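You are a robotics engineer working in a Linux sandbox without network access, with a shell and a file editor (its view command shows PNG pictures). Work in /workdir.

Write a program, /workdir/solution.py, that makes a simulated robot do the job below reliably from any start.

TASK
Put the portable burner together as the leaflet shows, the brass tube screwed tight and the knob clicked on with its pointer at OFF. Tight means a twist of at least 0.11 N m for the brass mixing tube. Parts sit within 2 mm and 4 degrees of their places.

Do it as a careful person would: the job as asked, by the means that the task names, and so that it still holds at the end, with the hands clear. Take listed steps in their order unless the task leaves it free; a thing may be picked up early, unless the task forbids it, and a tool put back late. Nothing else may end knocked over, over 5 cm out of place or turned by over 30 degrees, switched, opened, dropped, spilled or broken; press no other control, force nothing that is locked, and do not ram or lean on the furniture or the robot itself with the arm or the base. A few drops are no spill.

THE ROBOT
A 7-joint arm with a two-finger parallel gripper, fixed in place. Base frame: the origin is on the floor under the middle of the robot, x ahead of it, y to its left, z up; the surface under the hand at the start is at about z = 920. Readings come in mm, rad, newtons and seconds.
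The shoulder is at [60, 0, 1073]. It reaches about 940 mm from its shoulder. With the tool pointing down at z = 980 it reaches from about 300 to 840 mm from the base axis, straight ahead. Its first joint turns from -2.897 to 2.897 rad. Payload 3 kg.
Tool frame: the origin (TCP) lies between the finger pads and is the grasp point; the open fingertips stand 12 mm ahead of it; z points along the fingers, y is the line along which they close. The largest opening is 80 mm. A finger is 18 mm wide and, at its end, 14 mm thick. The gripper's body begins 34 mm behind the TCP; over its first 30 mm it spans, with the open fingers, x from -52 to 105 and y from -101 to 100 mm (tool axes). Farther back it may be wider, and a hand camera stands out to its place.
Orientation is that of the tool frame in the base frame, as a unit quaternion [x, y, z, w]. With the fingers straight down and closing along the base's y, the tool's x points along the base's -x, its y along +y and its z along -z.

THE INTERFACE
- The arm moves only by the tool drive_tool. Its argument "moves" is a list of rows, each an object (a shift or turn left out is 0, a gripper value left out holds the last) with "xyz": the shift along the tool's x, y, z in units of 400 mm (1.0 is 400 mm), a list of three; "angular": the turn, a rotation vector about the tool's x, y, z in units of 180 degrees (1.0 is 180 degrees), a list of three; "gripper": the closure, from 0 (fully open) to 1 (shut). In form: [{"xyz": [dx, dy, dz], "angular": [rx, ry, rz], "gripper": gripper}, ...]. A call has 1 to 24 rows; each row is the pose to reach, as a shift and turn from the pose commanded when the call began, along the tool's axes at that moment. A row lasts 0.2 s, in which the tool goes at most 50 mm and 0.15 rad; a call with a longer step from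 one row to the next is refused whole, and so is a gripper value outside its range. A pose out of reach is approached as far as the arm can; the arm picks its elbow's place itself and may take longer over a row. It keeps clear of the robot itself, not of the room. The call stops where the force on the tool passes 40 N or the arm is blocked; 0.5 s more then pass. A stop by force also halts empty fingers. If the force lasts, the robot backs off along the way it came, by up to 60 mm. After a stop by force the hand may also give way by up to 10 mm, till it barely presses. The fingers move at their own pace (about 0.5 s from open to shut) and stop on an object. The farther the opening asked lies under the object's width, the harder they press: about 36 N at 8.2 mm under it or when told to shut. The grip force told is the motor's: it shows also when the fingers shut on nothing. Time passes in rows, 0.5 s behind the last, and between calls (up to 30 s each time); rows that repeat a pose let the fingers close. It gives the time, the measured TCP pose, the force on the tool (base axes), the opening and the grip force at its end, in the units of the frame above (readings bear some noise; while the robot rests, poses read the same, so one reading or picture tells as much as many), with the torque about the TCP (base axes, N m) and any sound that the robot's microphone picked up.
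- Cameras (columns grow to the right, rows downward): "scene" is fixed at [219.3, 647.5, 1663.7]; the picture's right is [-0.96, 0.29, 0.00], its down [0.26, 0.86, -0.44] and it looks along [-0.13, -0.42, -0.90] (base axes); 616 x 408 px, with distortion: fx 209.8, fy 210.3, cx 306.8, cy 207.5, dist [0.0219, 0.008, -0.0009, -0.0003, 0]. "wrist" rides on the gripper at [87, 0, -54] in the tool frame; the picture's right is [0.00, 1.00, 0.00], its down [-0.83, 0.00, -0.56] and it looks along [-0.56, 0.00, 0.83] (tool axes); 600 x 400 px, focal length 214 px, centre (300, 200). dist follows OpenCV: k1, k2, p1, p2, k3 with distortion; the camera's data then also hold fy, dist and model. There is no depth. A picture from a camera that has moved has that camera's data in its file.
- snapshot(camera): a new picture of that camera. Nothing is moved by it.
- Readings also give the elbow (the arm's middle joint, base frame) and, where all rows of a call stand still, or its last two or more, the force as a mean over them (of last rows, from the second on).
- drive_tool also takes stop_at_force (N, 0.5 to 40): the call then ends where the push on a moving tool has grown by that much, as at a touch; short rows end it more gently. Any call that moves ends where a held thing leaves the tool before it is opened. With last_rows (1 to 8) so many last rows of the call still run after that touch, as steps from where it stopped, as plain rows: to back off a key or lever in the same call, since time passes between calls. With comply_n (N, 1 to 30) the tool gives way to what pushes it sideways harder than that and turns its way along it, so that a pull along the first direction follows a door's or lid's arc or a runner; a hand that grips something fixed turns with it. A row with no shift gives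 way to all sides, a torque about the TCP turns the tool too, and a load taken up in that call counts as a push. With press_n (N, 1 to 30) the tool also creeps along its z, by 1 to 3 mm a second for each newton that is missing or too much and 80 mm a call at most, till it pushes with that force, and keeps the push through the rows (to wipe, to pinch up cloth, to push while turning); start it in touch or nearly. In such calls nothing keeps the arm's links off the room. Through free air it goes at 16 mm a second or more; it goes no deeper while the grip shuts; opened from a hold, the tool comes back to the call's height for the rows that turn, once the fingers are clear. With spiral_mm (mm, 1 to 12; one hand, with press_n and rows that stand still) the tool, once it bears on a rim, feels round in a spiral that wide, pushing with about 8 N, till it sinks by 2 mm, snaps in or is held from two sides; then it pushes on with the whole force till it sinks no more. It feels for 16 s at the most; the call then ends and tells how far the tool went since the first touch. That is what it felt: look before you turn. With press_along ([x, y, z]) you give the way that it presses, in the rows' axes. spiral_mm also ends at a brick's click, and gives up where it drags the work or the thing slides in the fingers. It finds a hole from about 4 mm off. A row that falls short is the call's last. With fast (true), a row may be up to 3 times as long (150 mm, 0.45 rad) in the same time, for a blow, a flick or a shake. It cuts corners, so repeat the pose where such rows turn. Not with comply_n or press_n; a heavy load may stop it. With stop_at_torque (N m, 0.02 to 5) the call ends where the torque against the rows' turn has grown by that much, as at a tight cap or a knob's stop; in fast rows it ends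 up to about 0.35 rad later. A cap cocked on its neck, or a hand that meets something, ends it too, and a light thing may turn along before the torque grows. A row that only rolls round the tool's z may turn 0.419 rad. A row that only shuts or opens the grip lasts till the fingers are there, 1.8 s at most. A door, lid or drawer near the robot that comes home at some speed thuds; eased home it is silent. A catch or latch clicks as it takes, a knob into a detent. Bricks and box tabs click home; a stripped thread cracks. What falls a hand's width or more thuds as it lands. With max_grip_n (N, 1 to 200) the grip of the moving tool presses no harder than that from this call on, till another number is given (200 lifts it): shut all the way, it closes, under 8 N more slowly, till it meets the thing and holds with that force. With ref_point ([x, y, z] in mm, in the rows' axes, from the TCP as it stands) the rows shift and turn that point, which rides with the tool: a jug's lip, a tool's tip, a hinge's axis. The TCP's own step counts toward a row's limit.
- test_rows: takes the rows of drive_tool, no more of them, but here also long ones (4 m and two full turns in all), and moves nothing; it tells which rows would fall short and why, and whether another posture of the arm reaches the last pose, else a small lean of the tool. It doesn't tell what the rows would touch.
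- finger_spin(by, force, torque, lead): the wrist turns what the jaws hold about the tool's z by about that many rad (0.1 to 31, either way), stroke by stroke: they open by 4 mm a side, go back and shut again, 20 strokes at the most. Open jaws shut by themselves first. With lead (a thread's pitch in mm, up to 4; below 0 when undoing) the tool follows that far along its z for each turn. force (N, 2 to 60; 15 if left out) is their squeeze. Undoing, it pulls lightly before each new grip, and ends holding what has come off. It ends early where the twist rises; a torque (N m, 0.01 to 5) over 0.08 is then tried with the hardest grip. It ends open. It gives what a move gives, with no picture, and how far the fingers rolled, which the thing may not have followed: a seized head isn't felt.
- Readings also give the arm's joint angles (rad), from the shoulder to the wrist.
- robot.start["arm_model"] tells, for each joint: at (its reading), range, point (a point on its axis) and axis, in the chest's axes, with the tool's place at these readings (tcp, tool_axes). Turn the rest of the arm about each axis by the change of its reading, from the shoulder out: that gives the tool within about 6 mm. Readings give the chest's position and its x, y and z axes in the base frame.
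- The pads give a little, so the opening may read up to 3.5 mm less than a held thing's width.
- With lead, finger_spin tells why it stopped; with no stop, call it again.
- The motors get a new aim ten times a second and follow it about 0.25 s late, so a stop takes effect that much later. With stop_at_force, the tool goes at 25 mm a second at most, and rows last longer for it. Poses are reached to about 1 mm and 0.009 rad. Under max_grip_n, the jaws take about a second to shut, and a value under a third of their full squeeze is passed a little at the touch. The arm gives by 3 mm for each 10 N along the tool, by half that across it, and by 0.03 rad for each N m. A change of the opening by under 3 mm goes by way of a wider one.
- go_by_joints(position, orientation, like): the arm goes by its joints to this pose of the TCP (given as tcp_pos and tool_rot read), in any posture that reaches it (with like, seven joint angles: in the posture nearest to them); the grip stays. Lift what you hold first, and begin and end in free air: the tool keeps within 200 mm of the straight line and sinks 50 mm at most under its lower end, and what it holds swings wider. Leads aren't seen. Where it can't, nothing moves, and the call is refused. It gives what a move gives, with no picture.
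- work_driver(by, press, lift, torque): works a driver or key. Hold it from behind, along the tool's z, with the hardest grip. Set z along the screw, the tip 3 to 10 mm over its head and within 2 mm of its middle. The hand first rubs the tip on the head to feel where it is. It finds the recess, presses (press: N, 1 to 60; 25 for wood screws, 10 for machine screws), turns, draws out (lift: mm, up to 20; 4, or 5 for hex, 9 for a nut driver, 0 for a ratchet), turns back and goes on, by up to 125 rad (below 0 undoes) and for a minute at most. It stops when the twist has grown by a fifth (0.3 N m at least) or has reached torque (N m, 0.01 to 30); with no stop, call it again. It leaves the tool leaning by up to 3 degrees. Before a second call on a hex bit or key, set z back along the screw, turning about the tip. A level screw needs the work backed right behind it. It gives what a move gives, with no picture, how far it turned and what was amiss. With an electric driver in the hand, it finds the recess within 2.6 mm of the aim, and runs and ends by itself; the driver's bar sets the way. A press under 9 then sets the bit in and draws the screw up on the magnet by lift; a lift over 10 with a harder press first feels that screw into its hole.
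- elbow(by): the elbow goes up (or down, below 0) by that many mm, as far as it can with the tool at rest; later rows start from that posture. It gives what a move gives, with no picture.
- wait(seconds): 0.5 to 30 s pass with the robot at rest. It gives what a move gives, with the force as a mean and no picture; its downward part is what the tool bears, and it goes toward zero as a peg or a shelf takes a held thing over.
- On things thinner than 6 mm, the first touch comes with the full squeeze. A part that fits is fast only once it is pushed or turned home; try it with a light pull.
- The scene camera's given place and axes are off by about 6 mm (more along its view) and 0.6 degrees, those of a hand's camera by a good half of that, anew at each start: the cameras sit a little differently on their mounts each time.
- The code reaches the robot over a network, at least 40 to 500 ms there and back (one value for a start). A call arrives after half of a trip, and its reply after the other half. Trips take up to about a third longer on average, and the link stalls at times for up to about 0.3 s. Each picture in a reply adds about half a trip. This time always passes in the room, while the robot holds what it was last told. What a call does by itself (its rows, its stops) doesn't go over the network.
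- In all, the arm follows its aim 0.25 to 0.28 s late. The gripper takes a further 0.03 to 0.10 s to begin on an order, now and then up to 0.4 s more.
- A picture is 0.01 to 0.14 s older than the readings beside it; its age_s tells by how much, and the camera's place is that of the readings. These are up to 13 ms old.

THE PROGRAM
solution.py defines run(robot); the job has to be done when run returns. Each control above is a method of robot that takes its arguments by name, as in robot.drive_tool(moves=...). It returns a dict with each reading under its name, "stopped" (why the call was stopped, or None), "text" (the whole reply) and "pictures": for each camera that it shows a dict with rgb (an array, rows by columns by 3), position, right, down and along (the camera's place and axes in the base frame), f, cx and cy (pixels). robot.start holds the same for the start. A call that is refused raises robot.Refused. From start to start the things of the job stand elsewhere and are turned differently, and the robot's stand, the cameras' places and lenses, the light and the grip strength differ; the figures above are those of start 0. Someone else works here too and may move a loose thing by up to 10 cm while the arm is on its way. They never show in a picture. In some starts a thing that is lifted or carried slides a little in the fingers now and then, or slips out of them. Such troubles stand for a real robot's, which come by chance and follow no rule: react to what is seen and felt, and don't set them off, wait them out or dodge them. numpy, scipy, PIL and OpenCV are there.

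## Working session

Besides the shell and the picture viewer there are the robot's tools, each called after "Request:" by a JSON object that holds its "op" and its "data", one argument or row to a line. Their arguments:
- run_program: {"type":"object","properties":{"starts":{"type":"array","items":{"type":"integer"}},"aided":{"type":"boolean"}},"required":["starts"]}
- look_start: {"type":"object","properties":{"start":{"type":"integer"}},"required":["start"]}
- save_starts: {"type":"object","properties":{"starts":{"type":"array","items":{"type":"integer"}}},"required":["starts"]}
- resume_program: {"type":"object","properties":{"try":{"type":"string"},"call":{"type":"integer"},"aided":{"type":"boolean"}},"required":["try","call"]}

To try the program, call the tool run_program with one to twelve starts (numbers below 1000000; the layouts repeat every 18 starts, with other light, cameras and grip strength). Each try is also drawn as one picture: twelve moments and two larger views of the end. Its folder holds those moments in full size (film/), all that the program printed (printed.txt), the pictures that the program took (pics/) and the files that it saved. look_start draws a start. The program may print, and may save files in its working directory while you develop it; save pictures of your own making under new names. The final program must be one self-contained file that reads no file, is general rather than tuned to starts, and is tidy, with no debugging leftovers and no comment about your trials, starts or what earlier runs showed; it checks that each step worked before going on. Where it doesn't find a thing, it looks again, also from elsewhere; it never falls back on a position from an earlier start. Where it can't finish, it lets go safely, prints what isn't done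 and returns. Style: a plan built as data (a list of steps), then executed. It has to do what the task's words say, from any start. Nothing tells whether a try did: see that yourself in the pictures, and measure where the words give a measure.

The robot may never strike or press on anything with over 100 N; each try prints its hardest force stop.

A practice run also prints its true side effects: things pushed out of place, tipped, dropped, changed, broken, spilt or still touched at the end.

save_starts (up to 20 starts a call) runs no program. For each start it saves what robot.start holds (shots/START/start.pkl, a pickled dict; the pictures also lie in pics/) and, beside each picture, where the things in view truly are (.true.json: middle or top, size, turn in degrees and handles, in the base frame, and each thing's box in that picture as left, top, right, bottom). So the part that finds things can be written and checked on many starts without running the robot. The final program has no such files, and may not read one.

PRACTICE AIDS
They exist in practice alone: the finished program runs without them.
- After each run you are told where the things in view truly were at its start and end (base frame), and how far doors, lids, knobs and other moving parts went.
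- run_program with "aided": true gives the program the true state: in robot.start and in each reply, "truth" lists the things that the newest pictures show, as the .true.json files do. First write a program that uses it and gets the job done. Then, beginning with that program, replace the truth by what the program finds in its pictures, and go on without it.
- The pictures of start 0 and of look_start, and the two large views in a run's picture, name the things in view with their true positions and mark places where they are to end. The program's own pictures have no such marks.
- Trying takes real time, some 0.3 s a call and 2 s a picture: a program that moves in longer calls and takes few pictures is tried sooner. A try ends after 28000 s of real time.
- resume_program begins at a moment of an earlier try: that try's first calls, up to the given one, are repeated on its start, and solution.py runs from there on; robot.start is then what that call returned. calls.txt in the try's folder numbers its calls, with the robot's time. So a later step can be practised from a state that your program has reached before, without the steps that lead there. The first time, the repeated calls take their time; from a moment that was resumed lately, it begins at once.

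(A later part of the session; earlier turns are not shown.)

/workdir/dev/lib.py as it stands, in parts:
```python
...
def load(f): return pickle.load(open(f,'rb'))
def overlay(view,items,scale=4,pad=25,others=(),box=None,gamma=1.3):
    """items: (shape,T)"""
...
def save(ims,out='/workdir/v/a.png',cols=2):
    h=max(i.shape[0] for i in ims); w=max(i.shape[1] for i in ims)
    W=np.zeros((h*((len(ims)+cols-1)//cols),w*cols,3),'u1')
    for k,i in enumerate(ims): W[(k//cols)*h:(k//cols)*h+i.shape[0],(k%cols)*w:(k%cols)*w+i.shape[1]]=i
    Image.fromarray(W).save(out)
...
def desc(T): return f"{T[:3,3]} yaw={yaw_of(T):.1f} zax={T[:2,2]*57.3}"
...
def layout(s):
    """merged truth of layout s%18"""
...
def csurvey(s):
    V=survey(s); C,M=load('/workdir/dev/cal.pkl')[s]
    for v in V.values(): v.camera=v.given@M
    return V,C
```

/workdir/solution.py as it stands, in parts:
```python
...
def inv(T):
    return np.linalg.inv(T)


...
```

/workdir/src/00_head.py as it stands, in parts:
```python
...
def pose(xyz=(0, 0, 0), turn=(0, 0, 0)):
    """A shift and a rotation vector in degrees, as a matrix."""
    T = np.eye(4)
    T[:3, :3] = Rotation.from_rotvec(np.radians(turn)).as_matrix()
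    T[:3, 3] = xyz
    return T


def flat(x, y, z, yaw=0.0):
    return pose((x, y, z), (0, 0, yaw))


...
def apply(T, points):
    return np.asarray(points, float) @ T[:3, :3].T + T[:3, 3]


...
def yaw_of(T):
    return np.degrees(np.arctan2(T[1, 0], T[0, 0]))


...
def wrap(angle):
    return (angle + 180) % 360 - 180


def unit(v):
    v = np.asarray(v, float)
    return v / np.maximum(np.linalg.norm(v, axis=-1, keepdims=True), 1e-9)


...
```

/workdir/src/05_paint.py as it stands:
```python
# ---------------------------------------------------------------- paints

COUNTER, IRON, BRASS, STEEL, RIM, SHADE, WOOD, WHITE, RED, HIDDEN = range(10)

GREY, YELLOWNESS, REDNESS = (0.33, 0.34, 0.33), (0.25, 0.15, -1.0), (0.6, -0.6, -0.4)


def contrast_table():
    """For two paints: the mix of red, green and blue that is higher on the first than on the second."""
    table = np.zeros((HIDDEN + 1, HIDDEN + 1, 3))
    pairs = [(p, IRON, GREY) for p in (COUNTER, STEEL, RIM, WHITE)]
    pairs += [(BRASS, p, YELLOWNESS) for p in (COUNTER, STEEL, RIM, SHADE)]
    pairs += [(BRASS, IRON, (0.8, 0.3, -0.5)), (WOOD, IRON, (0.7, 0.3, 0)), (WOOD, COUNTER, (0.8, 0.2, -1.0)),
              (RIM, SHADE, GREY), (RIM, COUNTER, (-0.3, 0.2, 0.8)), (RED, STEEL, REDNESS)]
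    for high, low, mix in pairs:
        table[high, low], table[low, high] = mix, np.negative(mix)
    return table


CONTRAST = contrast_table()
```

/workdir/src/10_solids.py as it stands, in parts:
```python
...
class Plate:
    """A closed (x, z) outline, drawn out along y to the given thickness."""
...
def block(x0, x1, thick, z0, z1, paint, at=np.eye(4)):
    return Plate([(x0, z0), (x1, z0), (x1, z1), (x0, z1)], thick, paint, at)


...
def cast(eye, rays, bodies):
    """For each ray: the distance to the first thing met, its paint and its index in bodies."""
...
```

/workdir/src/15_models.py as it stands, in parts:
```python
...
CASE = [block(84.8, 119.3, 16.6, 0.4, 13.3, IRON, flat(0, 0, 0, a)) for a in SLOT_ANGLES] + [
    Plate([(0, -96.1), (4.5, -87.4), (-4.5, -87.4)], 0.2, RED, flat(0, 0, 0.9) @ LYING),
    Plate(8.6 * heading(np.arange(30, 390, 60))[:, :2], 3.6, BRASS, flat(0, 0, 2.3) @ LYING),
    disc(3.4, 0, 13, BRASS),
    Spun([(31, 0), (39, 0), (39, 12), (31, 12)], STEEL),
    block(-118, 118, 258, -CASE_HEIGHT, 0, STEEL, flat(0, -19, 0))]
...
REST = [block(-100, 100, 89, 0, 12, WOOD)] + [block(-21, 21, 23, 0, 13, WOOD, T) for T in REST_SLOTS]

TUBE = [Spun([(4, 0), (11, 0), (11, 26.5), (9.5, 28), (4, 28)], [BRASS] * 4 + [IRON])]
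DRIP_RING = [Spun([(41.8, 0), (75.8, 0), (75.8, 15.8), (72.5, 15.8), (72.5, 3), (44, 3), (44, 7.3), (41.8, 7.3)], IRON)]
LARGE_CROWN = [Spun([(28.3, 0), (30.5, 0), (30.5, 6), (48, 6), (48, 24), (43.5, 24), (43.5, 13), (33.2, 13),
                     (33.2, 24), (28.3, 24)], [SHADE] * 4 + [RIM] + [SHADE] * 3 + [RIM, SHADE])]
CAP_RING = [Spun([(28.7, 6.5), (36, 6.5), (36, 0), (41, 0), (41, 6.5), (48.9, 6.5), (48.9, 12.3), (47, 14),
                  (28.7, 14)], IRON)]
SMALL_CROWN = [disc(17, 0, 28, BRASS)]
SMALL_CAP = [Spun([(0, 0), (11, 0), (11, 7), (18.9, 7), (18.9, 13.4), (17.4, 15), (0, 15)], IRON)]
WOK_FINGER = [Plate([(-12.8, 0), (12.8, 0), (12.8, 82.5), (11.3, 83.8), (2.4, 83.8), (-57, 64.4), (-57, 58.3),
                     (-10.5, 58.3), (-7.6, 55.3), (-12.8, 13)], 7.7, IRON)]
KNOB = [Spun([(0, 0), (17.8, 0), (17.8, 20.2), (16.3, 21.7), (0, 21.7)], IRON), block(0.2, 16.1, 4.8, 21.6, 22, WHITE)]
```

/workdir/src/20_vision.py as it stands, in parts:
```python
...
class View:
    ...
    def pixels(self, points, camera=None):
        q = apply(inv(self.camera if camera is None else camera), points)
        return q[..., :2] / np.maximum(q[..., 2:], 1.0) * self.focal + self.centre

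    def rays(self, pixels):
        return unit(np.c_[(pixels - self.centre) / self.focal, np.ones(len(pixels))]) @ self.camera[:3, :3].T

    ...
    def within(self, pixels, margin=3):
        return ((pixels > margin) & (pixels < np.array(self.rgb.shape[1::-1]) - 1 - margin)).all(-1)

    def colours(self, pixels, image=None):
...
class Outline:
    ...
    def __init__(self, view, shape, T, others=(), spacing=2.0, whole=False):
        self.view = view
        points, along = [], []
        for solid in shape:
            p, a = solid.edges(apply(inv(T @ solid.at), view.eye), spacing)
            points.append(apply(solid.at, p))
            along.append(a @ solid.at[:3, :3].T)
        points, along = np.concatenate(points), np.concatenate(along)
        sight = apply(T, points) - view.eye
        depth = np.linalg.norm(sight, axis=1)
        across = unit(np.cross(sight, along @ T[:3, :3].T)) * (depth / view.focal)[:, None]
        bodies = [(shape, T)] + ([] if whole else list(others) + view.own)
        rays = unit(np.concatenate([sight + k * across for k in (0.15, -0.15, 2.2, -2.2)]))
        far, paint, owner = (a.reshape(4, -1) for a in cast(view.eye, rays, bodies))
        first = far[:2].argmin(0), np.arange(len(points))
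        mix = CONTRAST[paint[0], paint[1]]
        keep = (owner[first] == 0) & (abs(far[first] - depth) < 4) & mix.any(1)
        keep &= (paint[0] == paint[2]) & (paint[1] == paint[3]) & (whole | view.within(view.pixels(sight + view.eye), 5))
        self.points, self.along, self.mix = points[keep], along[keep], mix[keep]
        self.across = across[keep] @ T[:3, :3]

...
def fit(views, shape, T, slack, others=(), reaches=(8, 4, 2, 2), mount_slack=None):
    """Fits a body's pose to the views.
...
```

View /workdir/v/a.png

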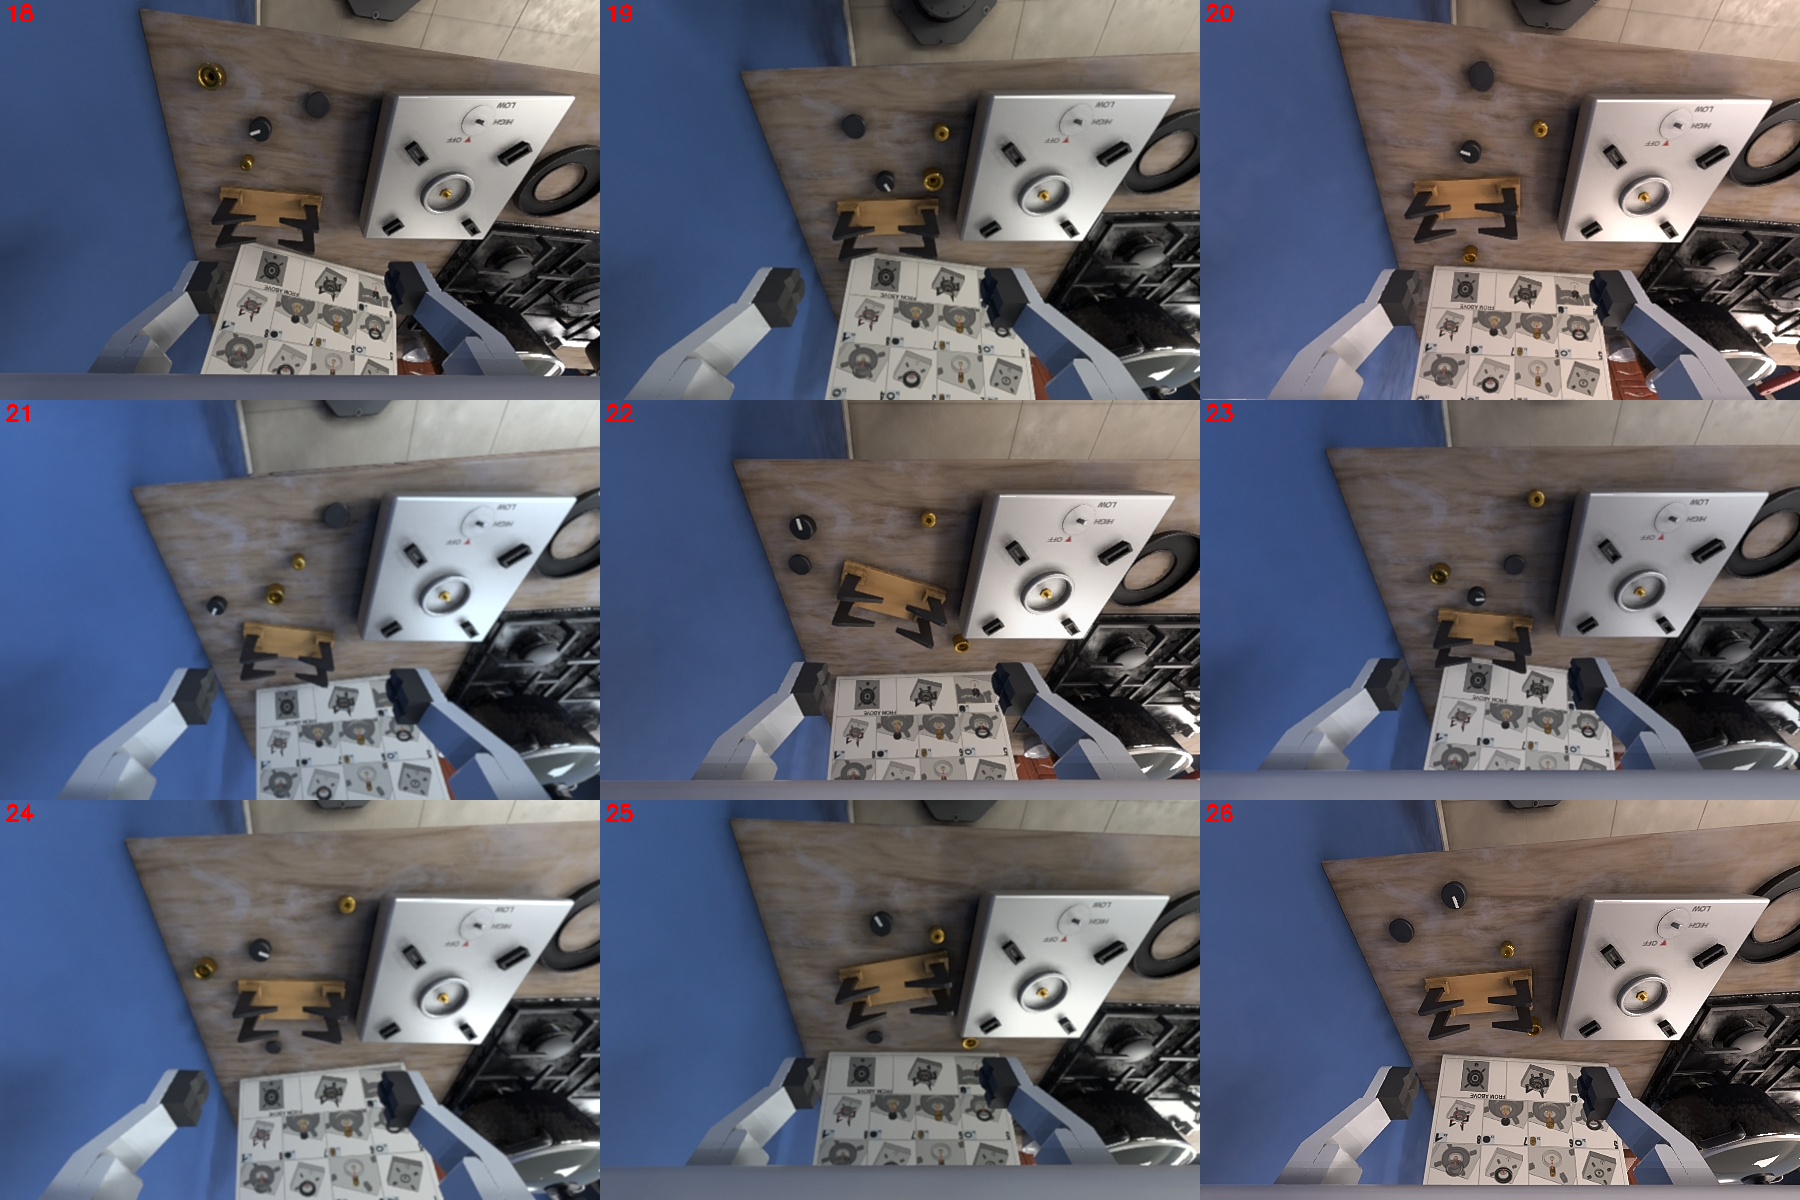

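View /workdir/v/b.png

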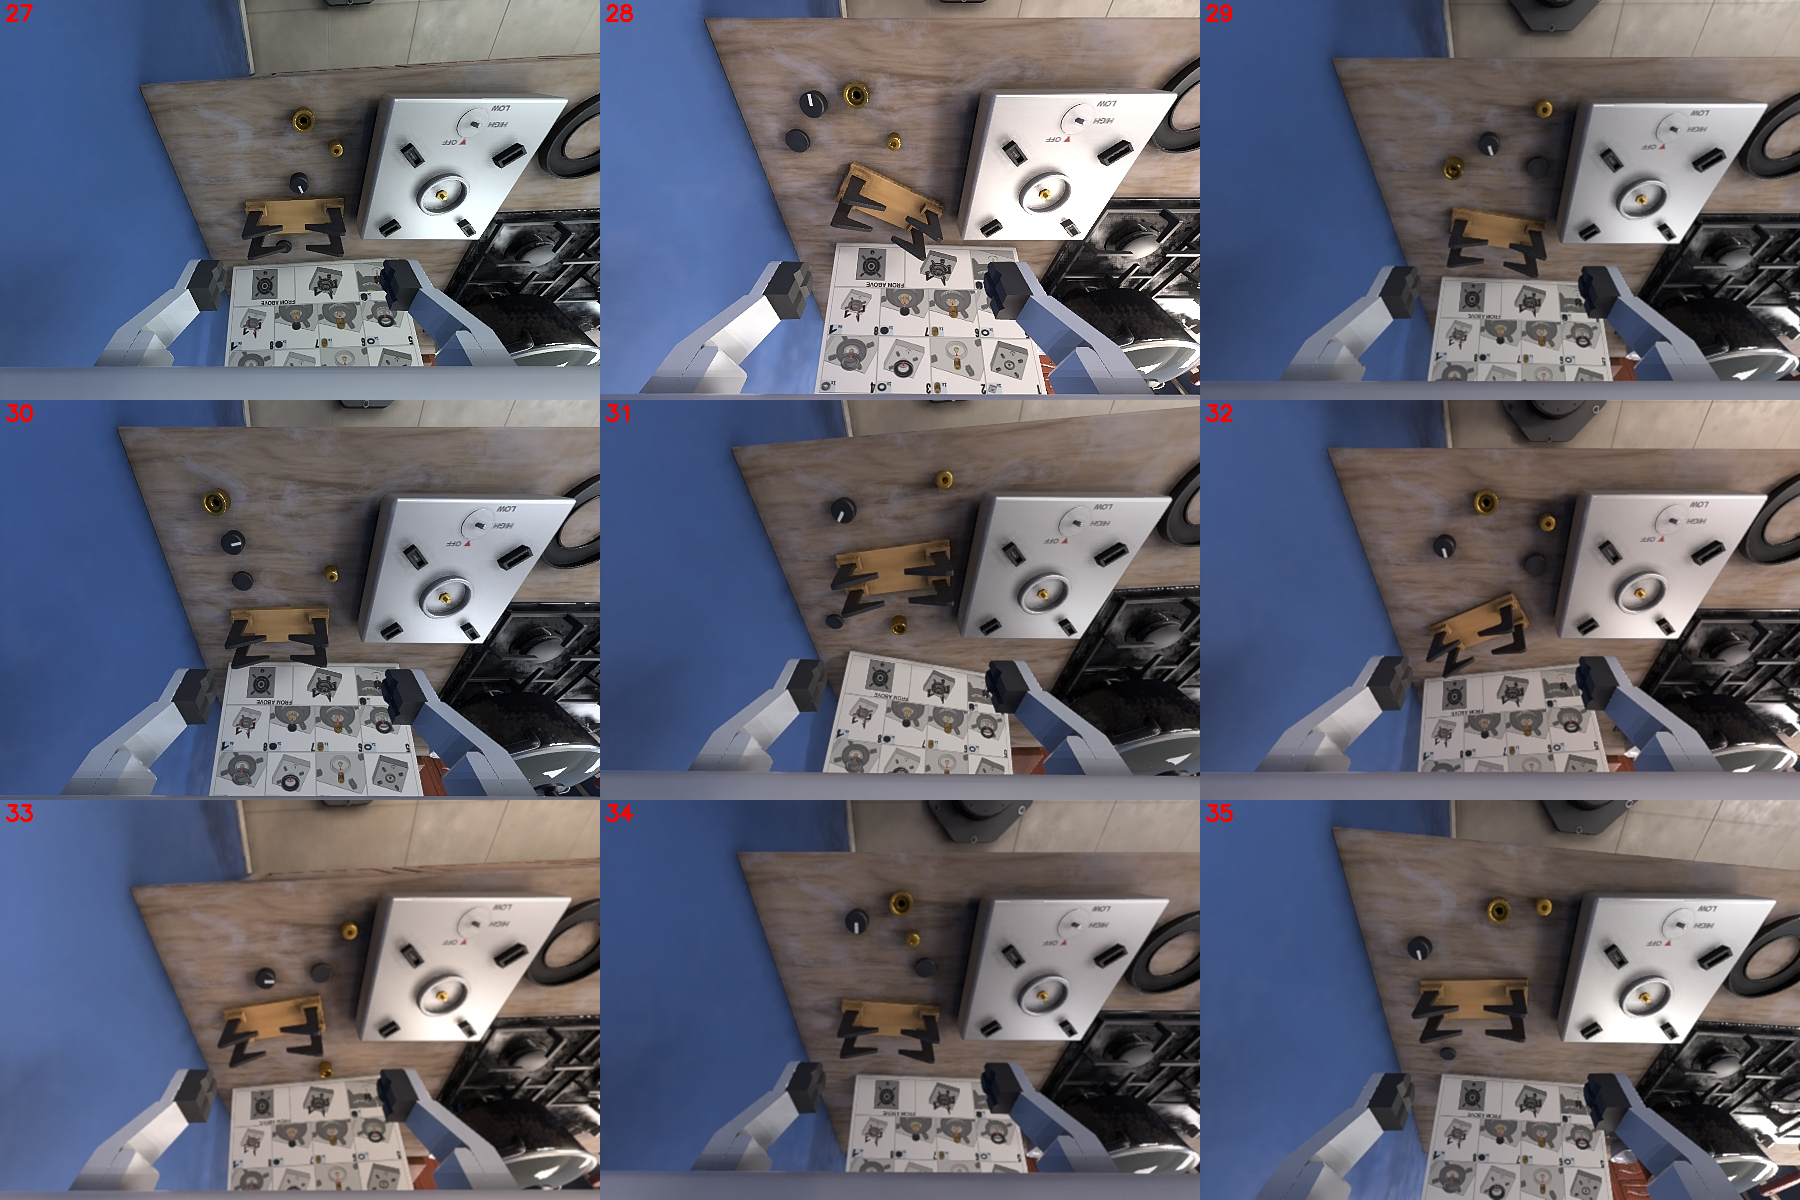

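```bash
cd /workdir && cat >> dev/lib.py <<'E'
NAMES={'brass mixing tube':TUBE,'drip ring':DRIP_RING,'large burner crown':LARGE_CROWN,'cap ring':CAP_RING,'small burner crown':SMALL_CROWN,'small burner cap':SMALL_CAP,'gas knob':KNOB}
E
cat > /tmp/a.py <<'E'
exec(open('/workdir/dev/lib.py').read())
import collections
D=collections.defaultdict(list)
for s in range(18,36):
    V,C=csurvey(s); L=layout(s)
    bodies=[(CASE,C),(REST,L['finger rest'])]+[(WOK_FINGER,T) for T in L['wok']]
    for n,shape in NAMES.items():
        T=L[n]
        for vn in (('left','mid') if 'ring' in n or 'large' in n else ('right','side')):
            v=V[vn]; R=max(s_.a[:,0].max() for s_ in shape)
            c=v.pixels(T[:3,3]+(0,0,10)); rad=(R+22)*v.focal/np.linalg.norm(T[:3,3]-v.eye)*1.4
            px=np.stack(np.meshgrid(np.arange(int(c[0]-rad),int(c[0]+rad)),np.arange(int(c[1]-rad),int(c[1]+rad))),-1).astype(float)
            far,paint,own=cast(v.eye,v.rays(px.reshape(-1,2)),[(shape,T)]+bodies+v.own+[(sh,L[m]) for m,sh in NAMES.items() if m!=n])
            paint=paint.reshape(px.shape[:2]); own=own.reshape(px.shape[:2]); col=v.colours(px); ins=v.within(px)
            sur=ndimage.binary_dilation(own==0,iterations=5)&ndimage.binary_erosion(own==-1,iterations=2)&ins
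            if sur.sum()<10: continue
            ref=np.median(col[sur],0)
            for p in np.unique(paint[own==0]):
                m=(paint==p)&(own==0)&ins
                if m.sum()>2: D[n,int(p)].append(np.r_[s,col[m].mean(0),ref,m.sum()])
for k,a in D.items():
    a=np.array(a); r=np.log(a[:,1:4]/a[:,4:7]); l=r.mean(1); u=r[:,0]-r[:,2]; g=r[:,1]-(r[:,0]+r[:,2])/2
    q=lambda x:np.percentile(x,[0,10,50,90,100])
    print(k,len(a),'l',q(l),'u',q(u),'g',q(g),'n',int(np.median(a[:,7])))
a=np.concatenate([np.array(a)[:,4:7] for a in D.values()]); print(np.percentile(np.log(a[:,0]/a[:,2]),[0,10,50,90,100]),np.percentile(a.mean(1),[0,10,50,90,100]))
E
python3 /tmp/a.py
cat > /tmp/b.py <<'E'
exec(open('/workdir/dev/lib.py').read())
ims=[]
for s in range(18,36,2):
    V,C=csurvey(s); im=V['left'].rgb.astype('u1').copy(); cv2.putText(im,str(s),(5,20),0,.7,(255,0,0),2); ims.append(im)
save(ims[:9],'/workdir/v/a.png',3)
E
python3 /tmp/b.py
```

```text
('brass mixing tube', 1) 36 l [-2.19 -1.32 -0.9  -0.36 -0.25] u [1.04 1.24 1.64 2.55 4.48] g [0.32 0.43 0.58 0.93 1.8 ] n 22
('brass mixing tube', 2) 36 l [-0.4  -0.29 -0.04  0.36  0.54] u [0.51 0.57 0.68 0.8  0.88] g [0.18 0.21 0.24 0.28 0.31] n 234
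('drip ring', 1) 36 l [-1.19 -1.18 -1.05 -0.81 -0.59] u [-0.34 -0.32 -0.23 -0.17 -0.16] g [-0.06 -0.05 -0.02 -0.    0.01] n 5162
('large burner crown', 4) 36 l [0.39 0.48 0.65 1.04 1.44] u [-0.33 -0.31 -0.25 -0.16 -0.09] g [-0.02 -0.    0.01  0.02  0.03] n 742
('large burner crown', 5) 36 l [-0.34 -0.17  0.01  0.25  0.48] u [-0.29 -0.26 -0.2  -0.12 -0.05] g [-0.02 -0.01 -0.    0.01  0.02] n 1519
('cap ring', 1) 25 l [-0.55 -0.46 -0.34  0.18  0.72] u [-0.41 -0.3  -0.23 -0.19 -0.14] g [-0.03 -0.02 -0.01  0.    0.01] n 1683
('small burner crown', 2) 36 l [-0.69 -0.62 -0.48 -0.31  0.08] u [0.54 0.65 0.76 0.87 0.96] g [0.2  0.22 0.24 0.27 0.3 ] n 454
('small burner cap', 1) 36 l [-0.95 -0.83 -0.68 -0.4  -0.13] u [-0.4  -0.36 -0.28 -0.19 -0.16] g [-0.07 -0.05 -0.03 -0.01  0.02] n 347
('gas knob', 1) 36 l [-0.91 -0.88 -0.74 -0.64 -0.58] u [-0.38 -0.33 -0.27 -0.23 -0.2 ] g [-0.06 -0.04 -0.03 -0.01  0.  ] n 418
('gas knob', 7) 36 l [0.47 0.62 0.74 0.85 0.91] u [-0.33 -0.29 -0.23 -0.18 -0.16] g [0.   0.01 0.02 0.04 0.05] n 25
[0.   0.1  0.21 0.34 0.43] [ 23.33  51.97  77.   102.2  130.33]
```

View /workdir/v/a.png

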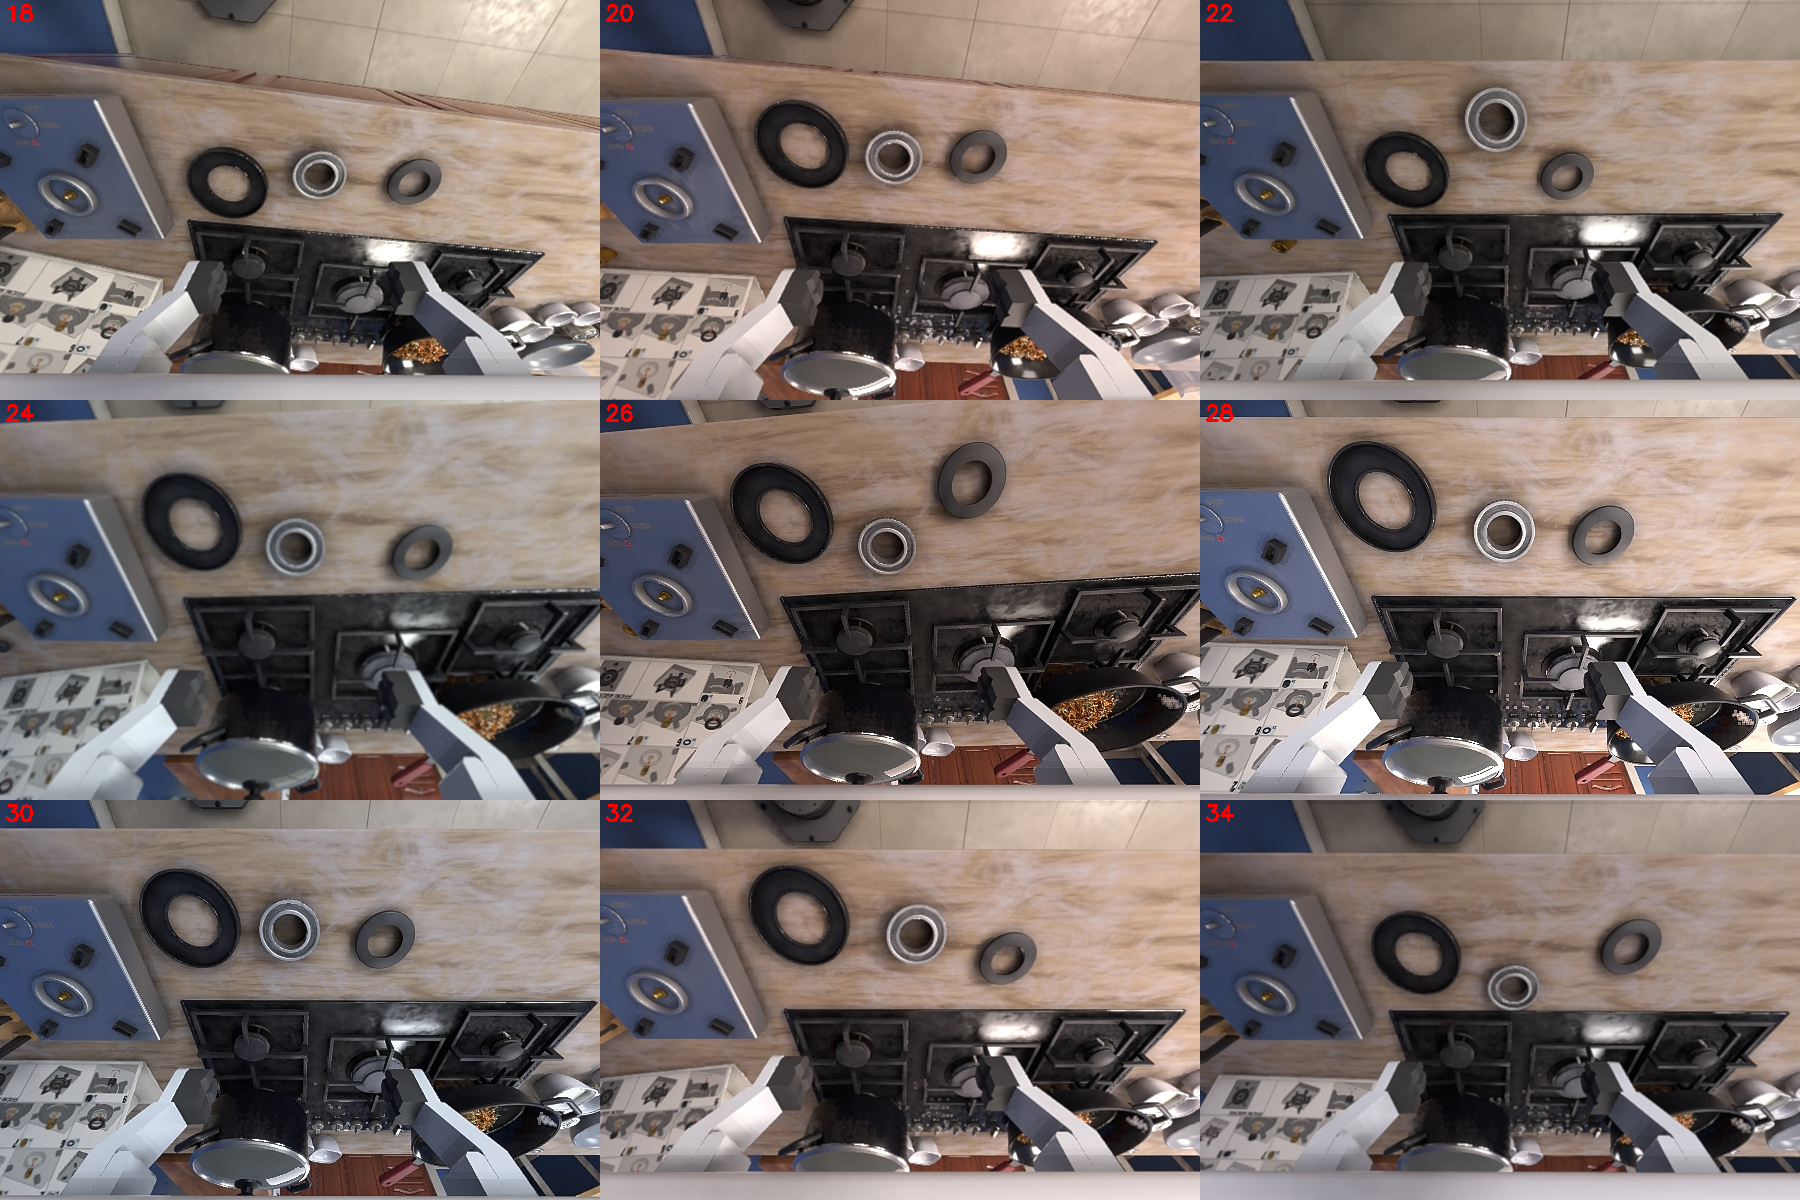

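```bash
cd /workdir && cat > /tmp/a.py <<'E'
exec(open('/workdir/dev/lib.py').read())
for t in json.load(open('shots/0/pics/000_scene.true.json'))['things']+load('runs/013_start18/snap_004_right.pkl')['truth']:
    if t['name'] not in NAMES and 'wok' not in t['name']: print({k:v for k,v in t.items() if k!='box'})
V,C=csurvey(18); V2,_=csurvey(28)
save([cv2.resize(v.rgb.astype('u1'),None,fx=1.5,fy=1.5,interpolation=cv2.INTER_CUBIC) for v in (V['side'],V['c2'],V2['side'],V2['c2'])])
E
python3 /tmp/a.py
```

```text
{'name': 'portable burner case', 'centre': [542.0, -50.0, 957.0], 'size': [240.0, 262.0, 74.0], 'yaw': -83.0, 'tilt': 0, 'foot_top_z': [920.0, 994.0]}
{'name': 'finger rest', 'centre': [669.0, -342.0, 932.0], 'size': [200.0, 90.0, 25.0], 'yaw': -89.0, 'tilt': 0, 'foot_top_z': [920.0, 945.0]}
{'name': 'portable burner case', 'centre': [542.0, -50.0, 957.0], 'size': [240.0, 262.0, 74.0], 'yaw': -83.0, 'tilt': 0, 'foot_top_z': [920.0, 994.0]}
{'name': 'finger rest', 'centre': [669.0, -342.0, 932.0], 'size': [200.0, 90.0, 25.0], 'yaw': -89.0, 'tilt': 0, 'foot_top_z': [920.0, 945.0]}
```

View /workdir/v/a.png

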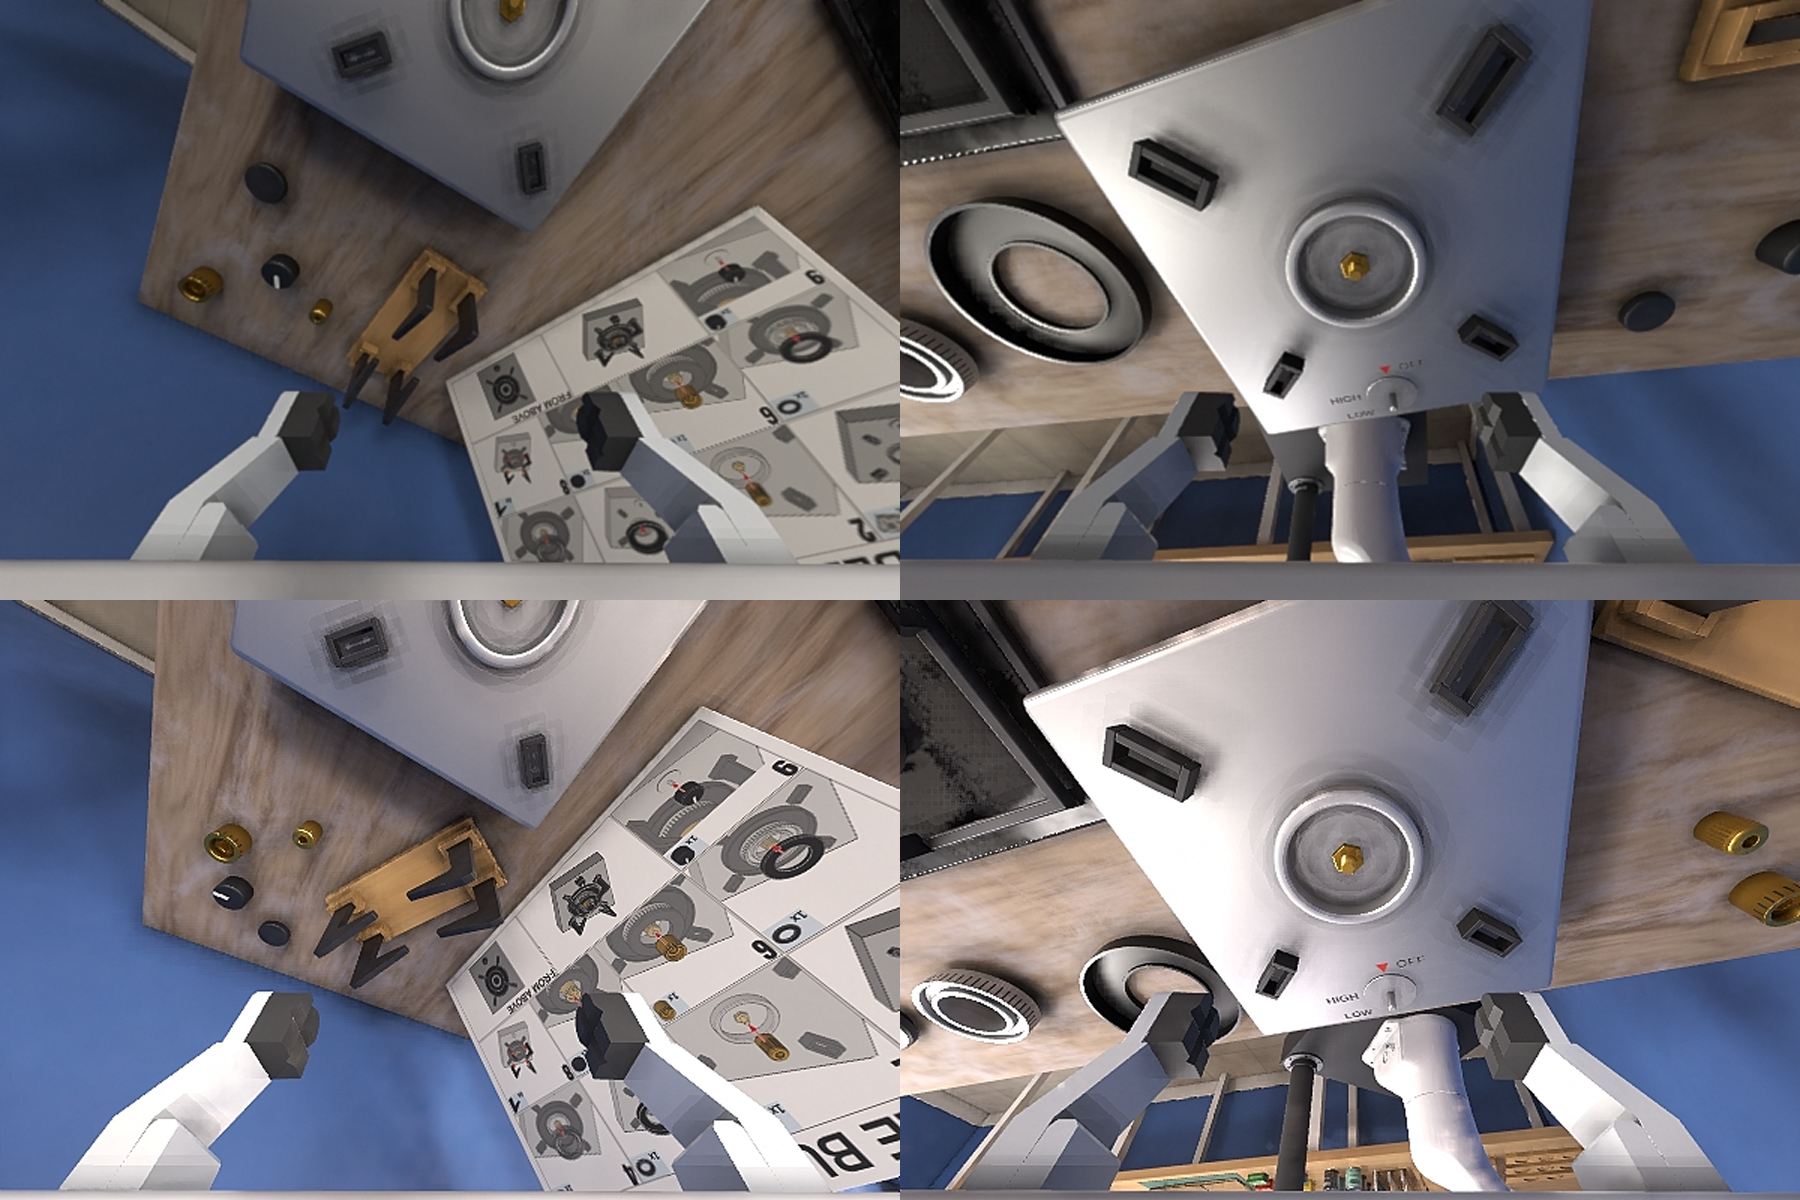

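```bash
cd /workdir && cat > /tmp/a.py <<'E'
exec(open('/workdir/dev/lib.py').read())
for s in range(18,36):
    L=layout(s); V,C=csurvey(s); print(s,[ (n,np.round(apply(inv(C),T[:3,3])[:2]),round(wrap(yaw_of(T)-yaw_of(C)))) for n,T in L.items() if n not in NAMES and n not in('wok','portable burner case')], round(yaw_of(C)))
import itertools
for f in itertools.islice(glob.glob('shots/*/pics/*.true.json'),100):
    for t in json.load(open(f))['things']:
        if 'eaf' in t['name']: print(f,t); break
E
python3 /tmp/a.py | cut -c1-260 | head -30
```

```text
18 [('finger rest', array([305.,  74.]), -6), ('portable burner leaflet', array([217., 331.]), -21)] -83
19 [('finger rest', array([260.,  88.]), 2), ('portable burner leaflet', array([160., 327.]), -11)] -92
20 [('finger rest', array([302.,  41.]), 3), ('portable burner leaflet', array([208., 362.]), -5), ('left pan support', array([-270.,  332.]), -5)] -85
21 [('finger rest', array([267., 166.]), -8), ('portable burner leaflet', array([137., 410.]), 10)] -49
22 [('finger rest', array([262.,  39.]), -19), ('portable burner leaflet', array([199., 386.]), 3)] -45
23 [('finger rest', array([269., 132.]), -7), ('portable burner leaflet', array([181., 354.]), -12)] -90
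24 [('finger rest', array([254.,  45.]), 0), ('portable burner leaflet', array([169., 358.]), 10), ('left pan support', array([-319.,  269.]), 2)] -92
25 [('finger rest', array([250.,   8.]), 10), ('portable burner leaflet', array([208., 308.]), -1), ('left pan support', array([-294.,  302.]), -2)] -88
26 [('finger rest', array([278.,  28.]), 6), ('portable burner leaflet', array([182., 324.]), -5), ('left pan support', array([-313.,  270.]), 4)] -94
27 [('finger rest', array([251.,  90.]), 3), ('portable burner leaflet', array([197., 338.]), 5)] -93
28 [('finger rest', array([259.,  54.]), -29), ('portable burner leaflet', array([182., 274.]), -2), ('left pan support', array([-283.,  284.]), 0)] -45
29 [('finger rest', array([247., 120.]), -11), ('portable burner leaflet', array([191., 396.]), -4)] -90
30 [('finger rest', array([280., 108.]), 2), ('portable burner leaflet', array([205., 327.]), -1), ('left pan support', array([-297.,  284.]), 0)] -45
31 [('finger rest', array([252., -16.]), 8), ('portable burner leaflet', array([183., 351.]), -14), ('left pan support', array([-331.,  253.]), 4)] -94
32 [('finger rest', array([282., 117.]), 26), ('portable burner leaflet', array([217., 374.]), 9)] -90
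33 [('finger rest', array([287.,  94.]), 10), ('portable burner leaflet', array([203., 411.]), 8)] -47
34 [('finger rest', array([265.,  96.]), -4), ('portable burner leaflet', array([157., 397.]), -3)] -90
35 [('finger rest', array([287.,  43.]), 1), ('portable burner leaflet', array([190., 398.]), -7)] -86
shots/1/pics/000_wrist.true.json {'name': 'portable burner leaflet', 'centre': [779.0, -136.0, 1053.0], 'size': [420.0, 193.0, 265.0], 'yaw': -103.0, 'tilt': 0, 'foot_top_z': [920.0, 1185.0], 'box': [215, 210, 446, 377]}
shots/1/pics/000_scene.true.json {'name': 'portable burner leaflet', 'centre': [779.0, -136.0, 1053.0], 'size': [420.0, 193.0, 265.0], 'yaw': -103.0, 'tilt': 0, 'foot_top_z': [920.0, 1185.0], 'box': [320, 43, 462, 168]}
```

```bash
cd /workdir && python3 - <<'E'
import re
p='src/05_paint.py'
open(p,'w').write('''# ---------------------------------------------------------------- paints

COUNTER, IRON, BRASS, BORE, STEEL, RIM, SHADE, WOOD, WHITE, RED, BLUE, HIDDEN = range(12)

GREY, YELLOWNESS, REDNESS = (0.33, 0.34, 0.33), (0.25, 0.15, -1.0), (0.6, -0.6, -0.4)

# A paint's least and greatest lightness and warmth, as logarithms of the ratio to the counter around it.
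TINTS = {COUNTER: (-0.7, 0.5, -0.2, 0.25), IRON: (-9, 0.1, -9, -0.06), BRASS: (-9, 9, 0.3, 9),
         RIM: (0.1, 9, -9, 0), SHADE: (-9, 9, -9, -0.03), WHITE: (0.1, 9, -9, 0)}


def contrast_table():
    """For two paints: the mix of red, green and blue that is higher on the first than on the second."""
    table = np.zeros((HIDDEN + 1, HIDDEN + 1, 3))
    pairs = [(p, IRON, GREY) for p in (STEEL, RIM, WHITE)]
    pairs += [(BRASS, p, YELLOWNESS) for p in (COUNTER, STEEL, RIM, SHADE)]
    pairs += [(BRASS, p, (0.8, 0.3, -0.5)) for p in (IRON, BORE)]
    pairs += [(COUNTER, IRON, (1.2, 0.3, -0.8)), (WOOD, IRON, (0.7, 0.3, 0)), (WOOD, COUNTER, (0.8, 0.2, -1.0)),
              (RIM, SHADE, GREY), (RIM, COUNTER, (-0.3, 0.2, 0.8)), (RED, STEEL, REDNESS),
              (WHITE, COUNTER, GREY), (BLUE, COUNTER, (-0.8, 0, 0.7))]
    for high, low, mix in pairs:
        table[high, low], table[low, high] = mix, np.negative(mix)
    return table


CONTRAST = contrast_table()


''')
p='src/15_models.py'; s=open(p).read()
s=s.replace("[BRASS] * 4 + [IRON])]","[BRASS] * 4 + [BORE])]")
s=s.replace("TUBE = [","""LEAFLET = [Plate([(0, 0), (0, 6), (190, 265), (193, 263), (8, 0)], 420, WHITE, flat(0, 0, 0, 90))]
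WALL_FOOT = [block(0, 80, 400, 0, 0.5, BLUE)]

TUBE = [""",1)
open(p,'w').write(s)
p='src/20_vision.py'; s=open(p).read()
s=s.replace("""        rays = unit(np.concatenate([sight + k * across for k in (0.15, -0.15, 2.2, -2.2)]))""","""        clear = 1.0 if whole else 2.2
        rays = unit(np.concatenate([sight + k * across for k in (0.15, -0.15, clear, -clear)]))""")
open(p,'w').write(s)
E
cat > /tmp/a.py <<'E'
exec(open('/workdir/dev/lib.py').read())
ims=[]
for s in (18,28,21,31):
    V,C=csurvey(s); L=layout(s); T=L['portable burner leaflet']@pose((0,-96.5,0))
    bodies=[(CASE,C),(REST,L['finger rest'])]+[(WOK_FINGER,T) for T in L['wok']]
    vs=[V['side'],V['right'],V['mid']]
    f=fit(vs,LEAFLET,T,[5,8,0,0,0,3],bodies,reaches=(10,6,4,3)); print(desc(inv(T)@f.pose),f.share,f.count)
    ims+= [overlay(v,[(LEAFLET,f.pose)],1.5,others=bodies,box=(0,0,600,400)) for v in vs[:2]]
save(ims[:4])
E
python3 /tmp/a.py
```

```text
[0.65 4.53 0.  ] yaw=0.1 zax=[0. 0.] 0.6172839506172839 162
[-2.16  3.33  0.  ] yaw=-0.1 zax=[0. 0.] 0.6333333333333333 180
[-0.97  5.09  0.  ] yaw=0.3 zax=[0. 0.] 0.8166666666666667 120
[1.33 4.01 0.  ] yaw=0.3 zax=[0. 0.] 0.7116564417177914 163
```

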